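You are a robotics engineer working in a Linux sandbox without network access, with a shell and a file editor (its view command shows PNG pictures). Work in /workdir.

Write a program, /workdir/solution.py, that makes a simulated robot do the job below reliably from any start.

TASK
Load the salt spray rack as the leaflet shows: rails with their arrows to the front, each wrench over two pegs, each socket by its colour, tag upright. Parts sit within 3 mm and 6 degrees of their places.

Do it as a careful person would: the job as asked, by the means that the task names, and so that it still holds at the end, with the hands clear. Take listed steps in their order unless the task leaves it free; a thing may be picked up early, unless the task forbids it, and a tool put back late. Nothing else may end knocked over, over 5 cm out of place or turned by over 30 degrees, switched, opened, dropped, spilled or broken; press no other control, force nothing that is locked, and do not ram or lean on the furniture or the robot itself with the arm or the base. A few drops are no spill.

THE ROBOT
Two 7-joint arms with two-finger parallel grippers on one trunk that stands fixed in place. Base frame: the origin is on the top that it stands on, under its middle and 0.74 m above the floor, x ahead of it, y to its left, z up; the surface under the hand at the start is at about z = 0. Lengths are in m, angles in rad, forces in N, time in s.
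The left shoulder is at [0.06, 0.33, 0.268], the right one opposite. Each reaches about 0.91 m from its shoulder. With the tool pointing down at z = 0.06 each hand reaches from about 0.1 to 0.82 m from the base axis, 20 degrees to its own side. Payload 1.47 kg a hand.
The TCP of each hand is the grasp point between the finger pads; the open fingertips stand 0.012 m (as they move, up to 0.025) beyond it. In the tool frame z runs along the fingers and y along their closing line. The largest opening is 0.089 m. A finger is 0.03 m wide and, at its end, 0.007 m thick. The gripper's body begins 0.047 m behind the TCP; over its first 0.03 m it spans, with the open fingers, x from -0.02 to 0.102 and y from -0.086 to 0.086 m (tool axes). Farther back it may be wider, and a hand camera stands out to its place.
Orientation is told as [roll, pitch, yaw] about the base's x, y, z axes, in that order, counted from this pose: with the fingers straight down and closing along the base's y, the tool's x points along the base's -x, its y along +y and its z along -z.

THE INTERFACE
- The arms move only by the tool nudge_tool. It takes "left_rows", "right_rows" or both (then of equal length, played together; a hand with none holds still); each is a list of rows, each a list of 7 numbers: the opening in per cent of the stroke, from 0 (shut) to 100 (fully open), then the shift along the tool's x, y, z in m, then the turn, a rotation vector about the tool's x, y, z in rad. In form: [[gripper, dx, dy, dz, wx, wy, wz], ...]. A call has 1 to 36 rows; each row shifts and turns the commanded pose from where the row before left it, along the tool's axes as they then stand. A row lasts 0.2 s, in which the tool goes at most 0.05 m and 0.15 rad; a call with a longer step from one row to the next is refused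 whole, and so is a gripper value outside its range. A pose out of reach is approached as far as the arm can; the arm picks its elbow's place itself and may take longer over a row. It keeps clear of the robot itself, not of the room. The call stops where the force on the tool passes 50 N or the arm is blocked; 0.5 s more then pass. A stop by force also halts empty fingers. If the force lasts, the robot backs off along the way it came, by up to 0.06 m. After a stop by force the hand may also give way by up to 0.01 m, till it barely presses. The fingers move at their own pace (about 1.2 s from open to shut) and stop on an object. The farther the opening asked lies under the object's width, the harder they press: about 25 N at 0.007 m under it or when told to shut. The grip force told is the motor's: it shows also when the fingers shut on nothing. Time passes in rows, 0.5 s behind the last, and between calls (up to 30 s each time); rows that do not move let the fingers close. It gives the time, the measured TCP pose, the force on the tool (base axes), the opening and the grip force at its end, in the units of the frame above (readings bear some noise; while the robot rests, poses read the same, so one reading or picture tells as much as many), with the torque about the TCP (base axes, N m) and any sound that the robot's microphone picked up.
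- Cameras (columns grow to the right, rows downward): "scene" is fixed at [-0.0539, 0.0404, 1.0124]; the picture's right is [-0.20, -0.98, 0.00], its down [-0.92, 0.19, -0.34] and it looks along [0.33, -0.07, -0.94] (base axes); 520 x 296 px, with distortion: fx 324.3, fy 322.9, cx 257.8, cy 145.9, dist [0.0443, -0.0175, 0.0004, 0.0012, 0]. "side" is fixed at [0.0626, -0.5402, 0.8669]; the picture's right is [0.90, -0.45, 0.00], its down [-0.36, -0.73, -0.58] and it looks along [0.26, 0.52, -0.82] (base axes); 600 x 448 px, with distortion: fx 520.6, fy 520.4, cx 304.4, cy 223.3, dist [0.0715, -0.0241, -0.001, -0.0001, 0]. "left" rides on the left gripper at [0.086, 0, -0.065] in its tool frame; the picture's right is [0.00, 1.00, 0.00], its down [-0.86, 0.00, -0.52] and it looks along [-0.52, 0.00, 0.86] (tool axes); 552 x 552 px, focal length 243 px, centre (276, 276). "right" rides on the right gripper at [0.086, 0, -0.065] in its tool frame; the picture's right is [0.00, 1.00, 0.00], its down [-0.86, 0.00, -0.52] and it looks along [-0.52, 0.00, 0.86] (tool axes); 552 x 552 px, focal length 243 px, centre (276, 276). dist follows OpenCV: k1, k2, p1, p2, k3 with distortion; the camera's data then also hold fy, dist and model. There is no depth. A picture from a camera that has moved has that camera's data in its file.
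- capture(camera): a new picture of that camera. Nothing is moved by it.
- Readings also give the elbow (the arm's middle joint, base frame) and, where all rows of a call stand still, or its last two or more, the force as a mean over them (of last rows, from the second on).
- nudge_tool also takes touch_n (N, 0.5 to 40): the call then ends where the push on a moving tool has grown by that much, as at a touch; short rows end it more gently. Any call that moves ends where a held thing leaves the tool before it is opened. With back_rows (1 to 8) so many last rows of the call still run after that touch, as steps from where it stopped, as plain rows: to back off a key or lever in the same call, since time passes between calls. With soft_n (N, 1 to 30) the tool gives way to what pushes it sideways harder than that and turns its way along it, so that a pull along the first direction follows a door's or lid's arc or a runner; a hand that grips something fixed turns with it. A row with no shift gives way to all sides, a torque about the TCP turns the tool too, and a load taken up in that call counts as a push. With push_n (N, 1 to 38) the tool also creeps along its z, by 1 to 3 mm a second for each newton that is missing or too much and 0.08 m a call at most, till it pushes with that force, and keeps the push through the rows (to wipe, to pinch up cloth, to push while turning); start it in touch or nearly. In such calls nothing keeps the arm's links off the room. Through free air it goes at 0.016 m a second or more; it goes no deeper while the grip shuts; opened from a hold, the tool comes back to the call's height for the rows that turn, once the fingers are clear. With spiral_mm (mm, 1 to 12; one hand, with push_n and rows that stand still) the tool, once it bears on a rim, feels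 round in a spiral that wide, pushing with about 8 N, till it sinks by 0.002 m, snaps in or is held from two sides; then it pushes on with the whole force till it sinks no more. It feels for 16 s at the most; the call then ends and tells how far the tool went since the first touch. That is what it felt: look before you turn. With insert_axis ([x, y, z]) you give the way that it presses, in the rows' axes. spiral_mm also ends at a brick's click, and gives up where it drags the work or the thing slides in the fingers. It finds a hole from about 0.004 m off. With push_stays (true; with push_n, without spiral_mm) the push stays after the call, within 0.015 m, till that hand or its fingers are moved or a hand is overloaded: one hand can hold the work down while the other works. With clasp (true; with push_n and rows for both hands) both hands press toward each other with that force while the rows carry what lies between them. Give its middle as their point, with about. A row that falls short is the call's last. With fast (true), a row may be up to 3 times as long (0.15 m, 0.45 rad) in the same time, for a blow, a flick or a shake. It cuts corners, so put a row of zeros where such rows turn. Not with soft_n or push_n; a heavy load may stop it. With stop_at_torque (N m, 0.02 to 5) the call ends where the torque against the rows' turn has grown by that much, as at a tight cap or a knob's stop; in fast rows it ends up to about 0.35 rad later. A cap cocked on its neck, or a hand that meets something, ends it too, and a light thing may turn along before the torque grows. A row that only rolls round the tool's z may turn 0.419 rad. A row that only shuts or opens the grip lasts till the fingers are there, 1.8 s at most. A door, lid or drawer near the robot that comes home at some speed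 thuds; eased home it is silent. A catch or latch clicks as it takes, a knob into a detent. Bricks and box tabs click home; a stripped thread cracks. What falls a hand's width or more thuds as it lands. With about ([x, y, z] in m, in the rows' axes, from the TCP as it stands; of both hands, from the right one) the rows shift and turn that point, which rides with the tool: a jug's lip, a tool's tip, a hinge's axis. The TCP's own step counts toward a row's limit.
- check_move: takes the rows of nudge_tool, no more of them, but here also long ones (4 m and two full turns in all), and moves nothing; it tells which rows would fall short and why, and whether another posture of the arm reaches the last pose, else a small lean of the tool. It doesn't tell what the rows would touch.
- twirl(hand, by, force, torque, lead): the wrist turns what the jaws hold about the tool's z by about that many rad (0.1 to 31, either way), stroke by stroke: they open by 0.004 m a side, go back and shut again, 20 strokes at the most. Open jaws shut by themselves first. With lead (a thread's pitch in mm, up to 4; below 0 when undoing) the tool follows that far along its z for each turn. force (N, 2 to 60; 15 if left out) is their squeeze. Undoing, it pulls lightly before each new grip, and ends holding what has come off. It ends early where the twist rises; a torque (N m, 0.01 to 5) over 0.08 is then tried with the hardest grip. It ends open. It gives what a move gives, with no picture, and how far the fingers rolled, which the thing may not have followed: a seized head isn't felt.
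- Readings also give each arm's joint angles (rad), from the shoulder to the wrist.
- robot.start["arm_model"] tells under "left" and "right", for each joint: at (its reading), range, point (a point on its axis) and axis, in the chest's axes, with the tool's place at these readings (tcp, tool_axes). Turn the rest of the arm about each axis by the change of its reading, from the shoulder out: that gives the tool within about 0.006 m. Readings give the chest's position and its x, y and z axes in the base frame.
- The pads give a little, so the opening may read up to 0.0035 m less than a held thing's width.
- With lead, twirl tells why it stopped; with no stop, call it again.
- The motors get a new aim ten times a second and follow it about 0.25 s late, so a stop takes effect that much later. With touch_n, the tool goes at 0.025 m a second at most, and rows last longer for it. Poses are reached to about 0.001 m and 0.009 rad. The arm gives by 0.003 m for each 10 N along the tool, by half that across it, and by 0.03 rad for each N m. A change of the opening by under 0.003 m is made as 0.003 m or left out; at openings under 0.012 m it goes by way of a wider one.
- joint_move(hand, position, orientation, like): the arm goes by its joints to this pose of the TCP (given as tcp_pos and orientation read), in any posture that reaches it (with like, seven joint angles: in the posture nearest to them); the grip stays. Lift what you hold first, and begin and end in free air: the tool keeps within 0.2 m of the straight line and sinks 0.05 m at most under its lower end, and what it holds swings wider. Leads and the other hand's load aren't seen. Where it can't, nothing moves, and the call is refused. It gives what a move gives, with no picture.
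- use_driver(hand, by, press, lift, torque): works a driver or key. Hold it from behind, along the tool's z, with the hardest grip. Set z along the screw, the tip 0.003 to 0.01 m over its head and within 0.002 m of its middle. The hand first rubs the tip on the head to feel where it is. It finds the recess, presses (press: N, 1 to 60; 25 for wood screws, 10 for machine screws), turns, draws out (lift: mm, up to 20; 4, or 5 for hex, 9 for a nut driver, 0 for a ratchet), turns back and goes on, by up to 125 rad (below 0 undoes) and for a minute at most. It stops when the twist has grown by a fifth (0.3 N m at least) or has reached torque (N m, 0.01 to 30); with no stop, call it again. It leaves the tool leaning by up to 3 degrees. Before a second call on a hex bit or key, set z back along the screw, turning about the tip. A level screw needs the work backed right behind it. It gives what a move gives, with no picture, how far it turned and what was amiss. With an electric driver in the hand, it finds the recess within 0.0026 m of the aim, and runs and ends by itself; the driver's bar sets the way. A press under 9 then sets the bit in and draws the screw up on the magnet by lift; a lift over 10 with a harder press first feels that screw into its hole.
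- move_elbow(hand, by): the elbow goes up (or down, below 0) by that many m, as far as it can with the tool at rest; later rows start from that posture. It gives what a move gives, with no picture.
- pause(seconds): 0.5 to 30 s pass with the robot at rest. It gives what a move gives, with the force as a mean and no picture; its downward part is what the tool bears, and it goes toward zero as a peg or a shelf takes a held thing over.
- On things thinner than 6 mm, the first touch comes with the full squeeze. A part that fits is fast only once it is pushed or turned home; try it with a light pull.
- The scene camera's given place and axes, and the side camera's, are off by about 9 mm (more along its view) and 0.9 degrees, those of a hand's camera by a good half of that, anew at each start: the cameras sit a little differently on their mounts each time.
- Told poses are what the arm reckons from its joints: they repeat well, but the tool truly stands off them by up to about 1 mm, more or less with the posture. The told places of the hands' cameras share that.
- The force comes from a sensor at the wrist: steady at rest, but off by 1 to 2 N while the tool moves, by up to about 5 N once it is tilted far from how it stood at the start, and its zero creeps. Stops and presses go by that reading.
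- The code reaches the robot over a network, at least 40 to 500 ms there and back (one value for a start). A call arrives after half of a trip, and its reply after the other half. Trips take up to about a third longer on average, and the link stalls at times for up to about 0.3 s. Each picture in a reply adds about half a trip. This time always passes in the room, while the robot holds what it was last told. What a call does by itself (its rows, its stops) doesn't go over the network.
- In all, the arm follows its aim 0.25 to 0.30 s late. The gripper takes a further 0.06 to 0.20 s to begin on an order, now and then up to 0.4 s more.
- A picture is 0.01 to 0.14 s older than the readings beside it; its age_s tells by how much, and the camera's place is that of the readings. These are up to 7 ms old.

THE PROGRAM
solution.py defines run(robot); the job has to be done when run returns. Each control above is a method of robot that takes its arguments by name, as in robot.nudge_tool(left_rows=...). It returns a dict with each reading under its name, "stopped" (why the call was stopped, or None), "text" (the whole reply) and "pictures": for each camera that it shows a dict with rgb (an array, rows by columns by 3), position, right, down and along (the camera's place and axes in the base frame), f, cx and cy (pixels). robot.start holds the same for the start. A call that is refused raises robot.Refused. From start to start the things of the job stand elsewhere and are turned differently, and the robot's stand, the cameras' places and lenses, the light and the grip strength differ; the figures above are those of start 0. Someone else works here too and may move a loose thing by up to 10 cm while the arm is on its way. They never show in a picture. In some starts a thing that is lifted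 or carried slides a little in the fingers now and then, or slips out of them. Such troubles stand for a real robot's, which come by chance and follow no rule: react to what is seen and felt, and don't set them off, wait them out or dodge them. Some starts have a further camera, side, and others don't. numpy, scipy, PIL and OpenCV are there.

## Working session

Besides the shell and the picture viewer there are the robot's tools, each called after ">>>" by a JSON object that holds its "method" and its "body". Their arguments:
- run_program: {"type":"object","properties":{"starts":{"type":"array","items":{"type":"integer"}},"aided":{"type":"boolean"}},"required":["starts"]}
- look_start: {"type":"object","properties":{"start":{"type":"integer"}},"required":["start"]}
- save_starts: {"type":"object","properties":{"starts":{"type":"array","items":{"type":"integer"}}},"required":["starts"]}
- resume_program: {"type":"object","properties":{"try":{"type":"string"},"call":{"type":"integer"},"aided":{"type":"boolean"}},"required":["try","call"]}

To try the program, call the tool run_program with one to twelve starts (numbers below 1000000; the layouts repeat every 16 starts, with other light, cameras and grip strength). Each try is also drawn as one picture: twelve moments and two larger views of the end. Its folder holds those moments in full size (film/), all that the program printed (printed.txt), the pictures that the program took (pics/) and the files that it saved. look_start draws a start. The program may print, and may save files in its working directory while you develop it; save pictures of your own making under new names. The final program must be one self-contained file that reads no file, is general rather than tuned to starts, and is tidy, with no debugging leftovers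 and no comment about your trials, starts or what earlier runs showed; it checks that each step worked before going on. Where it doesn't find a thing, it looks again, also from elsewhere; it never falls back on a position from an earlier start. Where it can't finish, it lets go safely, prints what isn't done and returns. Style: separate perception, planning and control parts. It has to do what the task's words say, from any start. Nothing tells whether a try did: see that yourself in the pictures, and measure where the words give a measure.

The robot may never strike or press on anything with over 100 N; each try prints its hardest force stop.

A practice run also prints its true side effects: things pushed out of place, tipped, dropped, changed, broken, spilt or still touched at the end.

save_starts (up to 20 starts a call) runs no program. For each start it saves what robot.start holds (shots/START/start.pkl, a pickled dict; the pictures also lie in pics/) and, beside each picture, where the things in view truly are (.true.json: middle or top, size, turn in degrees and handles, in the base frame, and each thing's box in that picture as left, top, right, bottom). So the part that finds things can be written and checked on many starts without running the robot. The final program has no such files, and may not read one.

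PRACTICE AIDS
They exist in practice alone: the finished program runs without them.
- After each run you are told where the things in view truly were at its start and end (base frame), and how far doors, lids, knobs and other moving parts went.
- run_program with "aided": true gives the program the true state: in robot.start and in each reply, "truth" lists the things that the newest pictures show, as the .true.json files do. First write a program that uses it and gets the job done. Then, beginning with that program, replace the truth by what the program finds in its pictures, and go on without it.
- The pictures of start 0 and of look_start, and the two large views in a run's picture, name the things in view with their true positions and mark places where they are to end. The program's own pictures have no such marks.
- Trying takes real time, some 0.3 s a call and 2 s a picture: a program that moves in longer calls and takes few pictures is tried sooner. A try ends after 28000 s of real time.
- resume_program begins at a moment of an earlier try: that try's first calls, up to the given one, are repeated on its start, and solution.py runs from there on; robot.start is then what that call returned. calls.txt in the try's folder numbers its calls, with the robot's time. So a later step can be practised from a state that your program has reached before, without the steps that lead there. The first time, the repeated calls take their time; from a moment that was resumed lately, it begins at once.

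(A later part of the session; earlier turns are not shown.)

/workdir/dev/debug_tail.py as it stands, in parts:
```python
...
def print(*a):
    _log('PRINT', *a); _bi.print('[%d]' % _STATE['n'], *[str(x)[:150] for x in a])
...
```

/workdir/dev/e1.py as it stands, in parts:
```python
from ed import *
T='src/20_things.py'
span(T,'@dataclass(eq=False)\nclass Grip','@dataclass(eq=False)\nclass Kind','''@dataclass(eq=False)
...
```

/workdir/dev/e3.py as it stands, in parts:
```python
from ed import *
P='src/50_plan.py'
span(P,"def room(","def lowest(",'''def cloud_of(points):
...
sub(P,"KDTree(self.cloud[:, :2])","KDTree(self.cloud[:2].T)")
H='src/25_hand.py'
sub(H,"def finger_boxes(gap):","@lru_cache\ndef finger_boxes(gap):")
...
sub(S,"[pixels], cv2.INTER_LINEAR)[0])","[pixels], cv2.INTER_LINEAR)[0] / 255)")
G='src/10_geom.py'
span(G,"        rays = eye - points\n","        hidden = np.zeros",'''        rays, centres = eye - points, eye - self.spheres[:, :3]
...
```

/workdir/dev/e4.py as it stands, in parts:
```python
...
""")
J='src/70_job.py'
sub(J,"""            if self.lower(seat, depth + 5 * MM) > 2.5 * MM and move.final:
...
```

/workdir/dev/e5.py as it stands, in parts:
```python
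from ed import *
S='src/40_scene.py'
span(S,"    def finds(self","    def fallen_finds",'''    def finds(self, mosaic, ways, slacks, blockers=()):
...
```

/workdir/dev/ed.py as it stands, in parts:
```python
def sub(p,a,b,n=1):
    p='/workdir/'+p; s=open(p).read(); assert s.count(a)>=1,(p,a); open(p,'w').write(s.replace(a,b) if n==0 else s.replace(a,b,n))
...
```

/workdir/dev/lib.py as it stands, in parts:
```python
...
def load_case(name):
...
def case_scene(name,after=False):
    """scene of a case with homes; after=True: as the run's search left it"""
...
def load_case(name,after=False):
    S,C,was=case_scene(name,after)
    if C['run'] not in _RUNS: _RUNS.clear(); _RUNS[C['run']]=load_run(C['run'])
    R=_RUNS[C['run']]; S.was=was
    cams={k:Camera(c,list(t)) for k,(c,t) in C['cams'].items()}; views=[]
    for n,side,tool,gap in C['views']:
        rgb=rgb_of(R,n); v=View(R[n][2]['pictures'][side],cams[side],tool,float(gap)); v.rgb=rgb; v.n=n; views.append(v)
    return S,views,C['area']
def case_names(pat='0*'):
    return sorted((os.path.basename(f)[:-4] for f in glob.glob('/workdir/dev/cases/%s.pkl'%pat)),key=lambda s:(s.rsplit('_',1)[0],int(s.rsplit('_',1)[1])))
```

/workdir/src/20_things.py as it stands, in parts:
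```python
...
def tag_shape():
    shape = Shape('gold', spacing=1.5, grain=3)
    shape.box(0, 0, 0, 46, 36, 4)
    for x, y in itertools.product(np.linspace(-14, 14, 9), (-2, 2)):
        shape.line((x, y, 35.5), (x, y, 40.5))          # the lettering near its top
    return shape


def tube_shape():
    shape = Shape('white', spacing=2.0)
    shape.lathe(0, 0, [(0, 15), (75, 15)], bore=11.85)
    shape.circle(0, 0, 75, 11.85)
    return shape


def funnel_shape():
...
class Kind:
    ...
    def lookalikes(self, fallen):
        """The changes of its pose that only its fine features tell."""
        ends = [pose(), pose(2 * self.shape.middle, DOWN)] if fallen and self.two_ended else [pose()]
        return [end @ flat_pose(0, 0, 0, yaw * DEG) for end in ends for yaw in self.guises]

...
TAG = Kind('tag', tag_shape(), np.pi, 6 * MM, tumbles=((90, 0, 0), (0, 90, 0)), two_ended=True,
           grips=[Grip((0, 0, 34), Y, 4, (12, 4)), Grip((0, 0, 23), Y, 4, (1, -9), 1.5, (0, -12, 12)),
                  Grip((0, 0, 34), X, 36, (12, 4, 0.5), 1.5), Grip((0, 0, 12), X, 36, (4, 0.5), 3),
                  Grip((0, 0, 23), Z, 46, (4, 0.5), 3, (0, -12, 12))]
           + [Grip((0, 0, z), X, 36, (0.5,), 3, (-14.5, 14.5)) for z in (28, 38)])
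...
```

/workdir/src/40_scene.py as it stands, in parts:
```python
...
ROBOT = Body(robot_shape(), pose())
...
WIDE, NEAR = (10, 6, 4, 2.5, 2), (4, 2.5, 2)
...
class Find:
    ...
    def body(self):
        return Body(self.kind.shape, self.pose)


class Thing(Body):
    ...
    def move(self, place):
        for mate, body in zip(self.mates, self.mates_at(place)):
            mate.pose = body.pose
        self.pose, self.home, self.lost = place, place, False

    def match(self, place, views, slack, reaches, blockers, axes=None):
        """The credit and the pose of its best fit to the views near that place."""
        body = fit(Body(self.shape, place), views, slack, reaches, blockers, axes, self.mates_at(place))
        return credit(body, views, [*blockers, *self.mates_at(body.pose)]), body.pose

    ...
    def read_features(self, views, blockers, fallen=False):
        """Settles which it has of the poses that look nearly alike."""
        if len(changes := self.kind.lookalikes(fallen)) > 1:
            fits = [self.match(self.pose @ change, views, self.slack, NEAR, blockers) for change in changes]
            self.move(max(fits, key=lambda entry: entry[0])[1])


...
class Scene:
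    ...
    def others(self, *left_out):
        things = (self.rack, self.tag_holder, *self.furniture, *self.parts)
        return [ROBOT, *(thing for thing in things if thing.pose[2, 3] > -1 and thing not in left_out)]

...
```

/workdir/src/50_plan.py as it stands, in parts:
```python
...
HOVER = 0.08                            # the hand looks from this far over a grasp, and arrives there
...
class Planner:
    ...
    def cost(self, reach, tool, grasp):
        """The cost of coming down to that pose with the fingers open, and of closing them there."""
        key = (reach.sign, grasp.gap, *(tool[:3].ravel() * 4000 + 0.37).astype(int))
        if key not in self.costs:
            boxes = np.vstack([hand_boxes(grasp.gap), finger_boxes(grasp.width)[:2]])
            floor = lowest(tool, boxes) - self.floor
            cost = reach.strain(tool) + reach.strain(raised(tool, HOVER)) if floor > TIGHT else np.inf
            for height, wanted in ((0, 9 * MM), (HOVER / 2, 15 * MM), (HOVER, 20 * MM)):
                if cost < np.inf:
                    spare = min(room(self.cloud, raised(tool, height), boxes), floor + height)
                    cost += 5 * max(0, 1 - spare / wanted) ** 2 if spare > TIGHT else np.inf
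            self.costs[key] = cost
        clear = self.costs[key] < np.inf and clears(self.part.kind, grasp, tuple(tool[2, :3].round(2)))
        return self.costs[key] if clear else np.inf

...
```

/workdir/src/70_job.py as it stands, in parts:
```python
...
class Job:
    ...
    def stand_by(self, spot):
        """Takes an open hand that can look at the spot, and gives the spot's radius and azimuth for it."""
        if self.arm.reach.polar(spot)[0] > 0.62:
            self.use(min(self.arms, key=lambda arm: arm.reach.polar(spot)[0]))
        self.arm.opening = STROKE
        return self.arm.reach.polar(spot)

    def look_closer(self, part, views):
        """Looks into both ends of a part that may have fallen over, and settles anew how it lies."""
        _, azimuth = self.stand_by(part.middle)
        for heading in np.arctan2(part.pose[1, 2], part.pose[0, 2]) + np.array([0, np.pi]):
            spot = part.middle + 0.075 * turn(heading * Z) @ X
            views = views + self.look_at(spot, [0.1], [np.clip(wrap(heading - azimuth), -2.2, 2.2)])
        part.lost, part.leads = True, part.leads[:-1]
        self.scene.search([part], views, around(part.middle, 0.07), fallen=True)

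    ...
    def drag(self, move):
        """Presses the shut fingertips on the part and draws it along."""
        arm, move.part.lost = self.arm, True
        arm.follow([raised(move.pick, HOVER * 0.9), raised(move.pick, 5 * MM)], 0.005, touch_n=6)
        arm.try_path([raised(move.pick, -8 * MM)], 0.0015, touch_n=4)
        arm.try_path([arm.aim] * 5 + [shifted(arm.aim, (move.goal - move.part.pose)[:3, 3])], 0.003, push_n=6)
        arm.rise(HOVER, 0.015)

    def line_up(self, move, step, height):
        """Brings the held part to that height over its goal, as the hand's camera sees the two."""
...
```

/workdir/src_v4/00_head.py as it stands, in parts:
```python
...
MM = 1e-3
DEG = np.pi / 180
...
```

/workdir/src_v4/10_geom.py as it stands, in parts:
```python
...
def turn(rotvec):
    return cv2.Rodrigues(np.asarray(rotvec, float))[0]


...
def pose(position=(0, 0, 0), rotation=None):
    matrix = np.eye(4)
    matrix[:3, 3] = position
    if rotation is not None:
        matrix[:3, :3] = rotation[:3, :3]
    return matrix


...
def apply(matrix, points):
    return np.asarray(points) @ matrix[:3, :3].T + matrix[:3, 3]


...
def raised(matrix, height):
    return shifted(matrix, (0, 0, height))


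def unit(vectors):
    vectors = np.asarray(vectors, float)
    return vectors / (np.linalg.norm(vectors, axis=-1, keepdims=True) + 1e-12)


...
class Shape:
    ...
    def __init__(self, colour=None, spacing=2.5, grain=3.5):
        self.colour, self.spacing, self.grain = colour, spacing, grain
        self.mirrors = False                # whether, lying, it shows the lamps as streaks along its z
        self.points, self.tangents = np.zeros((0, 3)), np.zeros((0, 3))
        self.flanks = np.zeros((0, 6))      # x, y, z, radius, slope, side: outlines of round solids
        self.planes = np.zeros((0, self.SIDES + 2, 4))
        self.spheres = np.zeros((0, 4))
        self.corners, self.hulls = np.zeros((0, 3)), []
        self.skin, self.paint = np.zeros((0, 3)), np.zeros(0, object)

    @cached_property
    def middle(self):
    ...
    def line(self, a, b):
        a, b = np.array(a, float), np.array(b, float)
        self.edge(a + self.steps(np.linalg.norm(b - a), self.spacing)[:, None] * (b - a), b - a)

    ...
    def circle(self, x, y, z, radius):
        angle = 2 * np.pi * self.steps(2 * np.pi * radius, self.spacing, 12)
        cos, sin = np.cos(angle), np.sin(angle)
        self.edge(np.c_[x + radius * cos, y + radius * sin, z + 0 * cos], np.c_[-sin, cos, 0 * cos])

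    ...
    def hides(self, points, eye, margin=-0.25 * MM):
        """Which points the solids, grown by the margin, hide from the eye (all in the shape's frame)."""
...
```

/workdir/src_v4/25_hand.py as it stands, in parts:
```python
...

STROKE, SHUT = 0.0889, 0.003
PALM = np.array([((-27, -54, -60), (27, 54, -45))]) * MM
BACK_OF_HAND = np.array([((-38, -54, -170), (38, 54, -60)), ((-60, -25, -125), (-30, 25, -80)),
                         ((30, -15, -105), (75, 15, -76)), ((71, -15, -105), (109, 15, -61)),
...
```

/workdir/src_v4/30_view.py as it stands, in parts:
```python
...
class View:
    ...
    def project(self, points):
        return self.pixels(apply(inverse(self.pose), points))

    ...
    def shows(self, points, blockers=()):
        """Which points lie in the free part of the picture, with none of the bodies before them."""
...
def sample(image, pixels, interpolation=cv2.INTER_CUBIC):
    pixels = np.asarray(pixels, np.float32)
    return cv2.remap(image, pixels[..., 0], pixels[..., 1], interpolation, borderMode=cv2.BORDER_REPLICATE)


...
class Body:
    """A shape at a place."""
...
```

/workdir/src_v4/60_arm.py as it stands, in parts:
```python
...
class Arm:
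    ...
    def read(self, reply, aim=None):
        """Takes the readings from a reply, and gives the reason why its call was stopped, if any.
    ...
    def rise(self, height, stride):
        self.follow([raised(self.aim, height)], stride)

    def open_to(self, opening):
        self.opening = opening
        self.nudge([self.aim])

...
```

```bash
cd /workdir/dev; cat > q2.py <<'E'
from ed import *
sub('src/10_geom.py','''        self.skin, self.paint = np.zeros((0, 3)), np.zeros(0, object)
''','''        self.skin, self.paint = np.zeros((0, 3)), np.zeros(0, object)
        self.print = np.zeros((0, 2, 3))    # points and normals of the dark print that marks its upper end
''')
sub('src/20_things.py','''    for x, y in itertools.product(np.linspace(-14, 14, 9), (-2, 2)):
        shape.line((x, y, 35.5), (x, y, 40.5))          # the lettering near its top
''','''    shape.print = np.array([(np.array([x, 2 * side, 38]) * MM, side * Y) for x in range(-14, 15) for side in (-1, 1)])
''')
sub('src/20_things.py','''    shape.circle(0, 0, 75, 11.85)
''','''    shape.circle(0, 0, 75, 11.85)
    normals = [turn(angle * DEG * Z) @ X for angle in range(0, 360, 6)]
    shape.print = np.array([((15 * normal + 66 * Z) * MM, normal) for normal in normals])
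''')
s=open('/workdir/src/35_search.py').read()
s+='''

def printed(body, view, blockers):
    """How plainly the view shows a dark band where the body's print should be; below 0 if it is missing."""
    points, normals = apply(body.pose, body.shape.print[:, 0]), body.shape.print[:, 1] @ body.pose[:3, :3].T
    points = points[((unit(view.eye - points) * normals).sum(1) > 0.3) & view.shows(points, blockers)]
    if len(points) < 8:
        return 0
    rows = points + np.array([-5.5, 5.5, -1, -0.5, 0, 0.5, 1])[:, None, None] * MM * body.pose[:3, 2]
    lightness = np.log(sample(view.image, view.project(rows)).mean((1, 2)) + 8)
    return lightness[:2].min() - lightness[2:].min() - 0.015
'''
open('/workdir/src/35_search.py','w').write(s)
sub('src/40_scene.py','''        if len(changes := self.kind.lookalikes(fallen)) > 1:
            fits = [self.match(self.pose @ change, views, self.slack, NEAR, blockers) for change in changes]
            self.move(max(fits, key=lambda entry: entry[0])[1])
''','''        def worth(score, place):
            return score + 3 * sum(printed(Body(self.shape, place), view, blockers) for view in views)

        if len(changes := self.kind.lookalikes(fallen)) > 1:
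            fits = [self.match(self.pose @ change, views, self.slack, NEAR, blockers) for change in changes]
            self.move(max(fits, key=lambda entry: worth(*entry))[1])
''')
sub('src/70_job.py','''        """Looks into both ends of a part that may have fallen over, and settles anew how it lies."""
        _, azimuth = self.stand_by(part.middle)
        for heading in np.arctan2(part.pose[1, 2], part.pose[0, 2]) + np.array([0, np.pi]):
''','''        """Looks at both ends or faces of a part that may have fallen over, and settles anew how it lies."""
        _, azimuth = self.stand_by(part.middle)
        x, y, _ = part.pose[:3, 1 if part.kind is TAG else 2]
        for heading in np.arctan2(y, x) + np.array([0, np.pi]):
''')
sub('src/70_job.py','''push_n=6)
        arm.rise(HOVER, 0.015)
''','''push_n=6)
        arm.open_to(0.01)
        arm.rise(HOVER, 0.015)
''')
sub('src/25_hand.py','''STROKE, SHUT = 0.0889, 0.003
''','''STROKE, SHUT = 0.0889, 0.003
LENS = np.array([0.086, 0, -0.065])
''')
sub('src/50_plan.py','''            self.costs[key] = cost
''','''            if cost < np.inf and ROBOT.shape.hides(raised(tool, -0.02)[None, :3, 3], apply(tool, LENS), 3 * MM)[0]:
                cost = np.inf
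            self.costs[key] = cost
''')
sub('src/50_plan.py','''with the fingers open, and of closing them there."""''','''with the fingers open, and of closing them there in plain sight."""''')
E
python3 q2.py; cat > e6.py <<'E'
from lib import *
for name in case_names(sys.argv[1]):
    S,C,was=case_scene(name,True)
    if not any(len(p.shape.print) and not p.lost for p in was): continue
    S,views,area=load_case(name,True)
    for p in S.was:
        if p.lost or not len(p.shape.print): continue
        bl=S.others(p,*p.mates); F=[p.match(p.pose@c,views,p.slack,NEAR,bl) for c in p.kind.lookalikes(True)]
        E=np.array([[s,sum(printed(Body(p.shape,q),v,bl) for v in views)] for s,q in F])
        print(name[4:],len(views),p.kind.name,(p.middle/MM).round().astype(int),p.pose[:3,2].round(1)+0,'cr %.2f %.2f'%tuple(E[:,0]),'pr %.2f %.2f'%tuple(E[:,1]),flush=True)
E
(OMP_NUM_THREADS=1 python3 e6.py '019*' > o1.txt & (OMP_NUM_THREADS=1 python3 e6.py '018*';OMP_NUM_THREADS=1 python3 e6.py '016*') > o2.txt; wait); cat o1.txt o2.txt
```

```text
start60_158 3 tag [327 346   4] [-0.9  0.5  0. ] cr 0.74 0.74 pr 0.42 -0.11
start60_162 5 tag [328 346   5] [-0.9  0.5  0. ] cr 0.72 0.72 pr 0.82 -0.13
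start60_182 3 tag [317 387   4] [-0.9  0.5  0. ] cr 0.74 0.74 pr 0.54 -0.05
start60_187 5 tag [317 387   5] [-0.9  0.5  0. ] cr 0.74 0.74 pr 0.95 -0.06
start60_201 3 tag [296 424   3] [-0.9  0.5  0. ] cr 0.64 0.64 pr 0.53 -0.04
start60_206 5 tag [297 424   5] [-0.9  0.5  0. ] cr 0.72 0.72 pr 0.93 -0.05
start60_220 3 tag [324 398   5] [-0.9  0.5  0. ] cr 0.80 0.80 pr 0.57 -0.03
start60_224 5 tag [324 398   5] [-0.9  0.5  0. ] cr 0.76 0.76 pr 0.94 -0.05
start60_238 3 tag [296 427   5] [-0.9  0.5  0. ] cr 0.75 0.75 pr 0.53 -0.05
start60_243 5 tag [296 427   5] [-0.9  0.5  0. ] cr 0.73 0.73 pr 0.94 -0.07
start60_267 3 tube [225 278  15] [-1.   0.2  0. ] cr 0.78 0.74 pr -0.04 0.19
start60_271 5 tube [225 278  15] [-1.   0.2  0. ] cr 0.76 0.73 pr -0.07 0.47
start60_284 3 tube [198 293  15] [-1.   0.2  0. ] cr 0.75 0.72 pr -0.07 0.15
start60_288 5 tube [197 294  14] [-1.   0.2  0. ] cr 0.76 0.75 pr -0.09 0.48
start61_208 3 tag [388 242   2] [-0.9 -0.5  0. ] cr 0.76 0.76 pr 0.44 -0.06
start61_212 5 tag [388 242   2] [-0.9 -0.5  0. ] cr 0.79 0.79 pr 0.85 -0.08
start61_228 3 tag [409 279   2] [-0.9 -0.5  0. ] cr 0.79 0.79 pr 0.45 -0.04
start61_232 5 tag [409 279   2] [-0.9 -0.5  0. ] cr 0.80 0.80 pr 0.87 -0.06
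start61_246 3 tag [447 289   2] [-0.9 -0.5  0. ] cr 0.80 0.80 pr 0.58 -0.05
start61_250 5 tag [447 289   2] [-0.9 -0.5  0. ] cr 0.80 0.80 pr 1.02 -0.05
start61_264 3 tag [487 296   2] [-0.9 -0.5  0. ] cr 0.79 0.79 pr 0.59 -0.02
start61_268 5 tag [487 296   2] [-0.9 -0.5  0. ] cr 0.80 0.80 pr 1.04 -0.04
start61_284 3 tag [526 305   2] [-0.9 -0.5  0. ] cr 0.81 0.81 pr 0.63 -0.05
start61_288 5 tag [526 305   2] [-0.9 -0.5  0. ] cr 0.81 0.81 pr 1.08 -0.07
start61_310 2 tube [-16 120  15] [0.9 0.4 0. ] cr 0.77 0.77 pr -0.03 0.15
start61_312 3 tube [-16 120  15] [-0.9 -0.4  0. ] cr 0.77 0.74 pr 0.17 -0.05
start61_339 2 tube [ 23 128  14] [0.9 0.3 0. ] cr 0.78 0.77 pr -0.04 0.17
start61_341 3 tube [ 24 128  14] [0.9 0.3 0. ] cr 0.79 0.77 pr -0.07 0.25
start61_354 1 tube [ 62 116  15] [0.9 0.3 0. ] cr 0.75 0.74 pr -0.02 0.09
start61_358 3 tube [ 62 116  14] [-0.9 -0.3  0. ] cr 0.73 0.68 pr 0.25 -0.07
start70_197 3 tag [509 229  22] [0. 0. 1.] cr 0.74 0.74 pr 0.00 0.00
start70_201 5 tag [509 229  22] [0. 0. 1.] cr 0.70 0.70 pr 0.00 0.00
start70_247 3 tube [114  14  38] [0. 0. 1.] cr 0.85 0.82 pr 0.02 0.00
start70_251 5 tube [114  14  38] [0. 0. 1.] cr 0.79 0.74 pr 0.17 -0.12
start70_268 3 tube [114  14  38] [0. 0. 1.] cr 0.85 0.83 pr 0.00 0.00
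start70_272 5 tube [114  14  37] [0. 0. 1.] cr 0.79 0.75 pr 0.06 -0.18
start70_289 3 tube [114  14  38] [0. 0. 1.] cr 0.86 0.83 pr 0.00 0.00
start70_293 5 tube [114  14  38] [0. 0. 1.] cr 0.82 0.78 pr 0.12 -0.14
start74_172 3 tag [452 430  28] [ 0.  0. -1.] cr 0.70 0.70 pr 0.00 0.16
start74_176 5 tag [452 430  29] [ 0.  0. -1.] cr 0.73 0.73 pr 0.00 0.55
start74_212 3 tag [609 471  17] [0.7 0.7 0. ] cr 0.75 0.75 pr 0.00 0.00
start74_216 5 tag [609 471  18] [-0.7 -0.7  0. ] cr 0.73 0.73 pr 0.00 0.00
start74_230 3 tag [644 494  18] [-0.7 -0.7  0. ] cr 0.74 0.74 pr 0.14 -0.02
start74_234 5 tag [644 494  18] [-0.7 -0.7  0. ] cr 0.70 0.70 pr 0.14 -0.02
start74_247 3 tag [644 493  17] [0.7 0.7 0. ] cr 0.75 0.75 pr 0.00 0.00
start74_251 5 tag [644 492  17] [0.7 0.7 0. ] cr 0.70 0.70 pr 0.00 0.00
start74_275 3 tube [336 514  37] [0. 0. 1.] cr 0.84 0.80 pr 0.06 -0.06
start74_279 5 tube [336 514  38] [0. 0. 1.] cr 0.78 0.73 pr 0.23 -0.22
start74_300 3 tube [336 513  37] [0. 0. 1.] cr 0.81 0.76 pr 0.00 0.00
start74_304 5 tube [336 513  38] [0. 0. 1.] cr 0.77 0.72 pr 0.20 -0.18
start75_159 3 tag [478 330   2] [1. 0. 0.] cr 0.84 0.84 pr 0.58 -0.07
start75_163 5 tag [479 330   2] [1. 0. 0.] cr 0.83 0.83 pr 0.79 -0.09
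start75_175 3 tag [478 330   1] [1. 0. 0.] cr 0.80 0.80 pr 0.36 -0.12
start75_179 5 tag [479 330   2] [1. 0. 0.] cr 0.80 0.80 pr 0.58 -0.14
start75_216 3 tag [219 -88   2] [ 0.7 -0.7  0. ] cr 0.81 0.81 pr 0.73 -0.11
start75_220 5 tag [219 -88   2] [ 0.7 -0.7  0. ] cr 0.83 0.83 pr 1.13 -0.12
start75_236 3 tag [ 238 -124    1] [ 0.7 -0.7  0. ] cr 0.85 0.85 pr 0.67 -0.05
start75_240 5 tag [ 238 -124    2] [ 0.7 -0.7  0. ] cr 0.83 0.83 pr 1.07 -0.06
start75_264 3 tube [387 419  15] [0.1 1.  0. ] cr 0.79 0.78 pr 0.45 -0.08
start75_268 5 tube [386 419  15] [0.1 1.  0. ] cr 0.80 0.77 pr 0.62 -0.14
start75_282 3 tube [388 461  14] [0.1 1.  0. ] cr 0.82 0.82 pr 0.41 -0.08
start75_286 5 tube [388 461  14] [0.1 1.  0. ] cr 0.81 0.78 pr 0.65 -0.15
start75_300 3 tube [389 424  14] [0.1 1.  0. ] cr 0.83 0.83 pr 0.45 -0.06
start75_304 5 tube [389 424  15] [0.1 1.  0. ] cr 0.82 0.79 pr 0.71 -0.12
start75_318 3 tube [389 467  14] [0. 1. 0.] cr 0.82 0.81 pr 0.45 -0.06
start75_322 5 tube [390 467  14] [0. 1. 0.] cr 0.81 0.77 pr 0.62 -0.12
start55_206 3 tag [464 355  32] [ 0. -1.  0.] cr 0.50 0.49 pr -0.10 0.05
start55_232 3 tag [454 -20  38] [ 0.  0. -1.] cr 0.51 0.51 pr 0.00 0.00
start55_257 3 tag [385 440  24] [ 0.  0. -1.] cr 0.72 0.72 pr 0.00 0.00
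start55_310 3 tube [545 417  38] [0. 0. 1.] cr 0.86 0.84 pr 0.00 0.00
start58_324 3 tag [459 258   1] [-1.   0.2  0. ] cr 0.85 0.85 pr 0.40 -0.04
start36_569 3 tag [535 242   2] [0.7 0.7 0. ] cr 0.84 0.84 pr 0.59 -0.03
start36_579 3 tag [535 242   2] [0.7 0.7 0. ] cr 0.84 0.84 pr 0.56 -0.10
start36_589 3 tag [535 241   2] [0.7 0.7 0. ] cr 0.82 0.82 pr 0.43 -0.05
start36_601 3 tag [535 241   2] [0.7 0.7 0. ] cr 0.84 0.84 pr 0.67 -0.03
start36_613 3 tag [535 241   2] [0.7 0.7 0. ] cr 0.81 0.81 pr 0.67 -0.06
start36_639 3 tube [ 79 195  15] [-0.5  0.9  0. ] cr 0.81 0.73 pr 0.27 -0.05
start36_736 3 tag [355 -47  37] [-1.  -0.1 -0.1] cr 0.43 0.40 pr 0.00 0.00
start40_445 3 tag [457 412  18] [-0.4 -0.9  0. ] cr 0.81 0.80 pr 0.00 0.00
start40_498 3 tube [104 225  15] [0.8 0.6 0. ] cr 0.77 0.71 pr 0.27 -0.05
start40_578 3 tube [104 225  15] [0.8 0.6 0. ] cr 0.82 0.81 pr 0.43 -0.07
start40_592 1 tube [103 225  15] [-0.8 -0.6  0. ] cr 0.86 0.84 pr -0.02 0.23
start40_605 1 tube [104 225  14] [-0.8 -0.6  0. ] cr 0.82 0.82 pr -0.03 0.22
start41_376 3 tag [346 298   6] [-1.  -0.1  0. ] cr 0.84 0.84 pr 0.53 -0.22
start41_405 3 tag [346 298   7] [-1.  -0.1  0. ] cr 0.84 0.84 pr 0.50 -0.25
start41_412 3 tag [346 298   7] [-1.  -0.1  0. ] cr 0.84 0.84 pr 0.46 -0.32
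start41_419 3 tag [346 298   7] [-1.  -0.1  0. ] cr 0.84 0.84 pr 0.46 -0.27
start41_445 3 tube [477 347  15] [ 0.1 -1.   0. ] cr 0.81 0.78 pr 0.22 -0.06
start42_396 3 tag [454 594  23] [ 0.  0. -1.] cr 0.72 0.72 pr 0.00 0.00
start42_405 3 tag [454 598  17] [ 0. -1.  0.] cr 0.74 0.74 pr 0.00 0.00
start42_458 3 tube [351 567  14] [0.2 1.  0. ] cr 0.84 0.81 pr 0.15 -0.05
start45_492 3 tag [425 209  30] [ 0.3 -0.9 -0.3] cr 0.72 0.72 pr 0.00 0.17
start45_541 3 tube [-31 151  15] [-0.8 -0.6  0. ] cr 0.80 0.78 pr 0.37 -0.04
```

```bash
cd /workdir && ls && ls src dev && cat build.sh && wc -l src/* && ls runs | tail -5
```

```text
build.sh
dev
pics
runs
shots
solution.py
src
src_v2
src_v3
src_v4
start0
tab.py
tab2.py
v
dev:
a.py
cal.pkl
cal.py
cases
cases.py
cmd.py
col.py
cv.py
debug_tail.py
det.py
e1.py
e2.py
e3.py
e4.py
e5.py
e6.py
ed.py
inject.py
inject2.py
inject3.py
kin0.py
lf.py
lf2.py
lib.py
m_all.py
m_base.py
m_leaf.py
m_ring.py
m_wr.py
meas.py
mk.py
mont.py
mot.py
o1.txt
o2.txt
ortho.py
ov.py
p2.py
par_all.pkl
par_base.pkl
par_wr.pkl
pl.py
pr.py
pr2.py
pr3.py
probeD.pkl
probeF.pkl
probe_tail.py
q.py
q2.py
replay.py
replay2.py
rk.py
rp.py
sc.py
scene0.pkl
scene1.pkl
scene10.pkl
scene11.pkl
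scene12.pkl
scene13.pkl
scene14.pkl
scene2.pkl
scene3.pkl
scene4.pkl
scene5.pkl
scene6.pkl
scene7.pkl
scene8.pkl
scene9.pkl
snap.py
st.py
st2.py
story.sh
sv.py
sv2.py
t1.py
t2.py
t3.py
t4.py
t5.py

src:
00_head.py
10_geom.py
20_things.py
25_hand.py
30_view.py
35_search.py
40_scene.py
50_plan.py
60_arm.py
70_job.py
#!/bin/bash
# build.sh [debug [extra tails]]
cd /workdir; cat src/*.py > solution.py
if [ "$1" = debug ]; then cat dev/debug_tail.py >> solution.py; shift; for f in "$@"; do cat dev/$f >> solution.py; done; fi
python3 -c "exec(open('solution.py').read())" && wc -l solution.py
   21 src/00_head.py
  217 src/10_geom.py
  281 src/20_things.py
   35 src/25_hand.py
  277 src/30_view.py
  127 src/35_search.py
  267 src/40_scene.py
  295 src/50_plan.py
   96 src/60_arm.py
  349 src/70_job.py
 1965 total
019_start60
019_start61
019_start70
019_start74
019_start75
```

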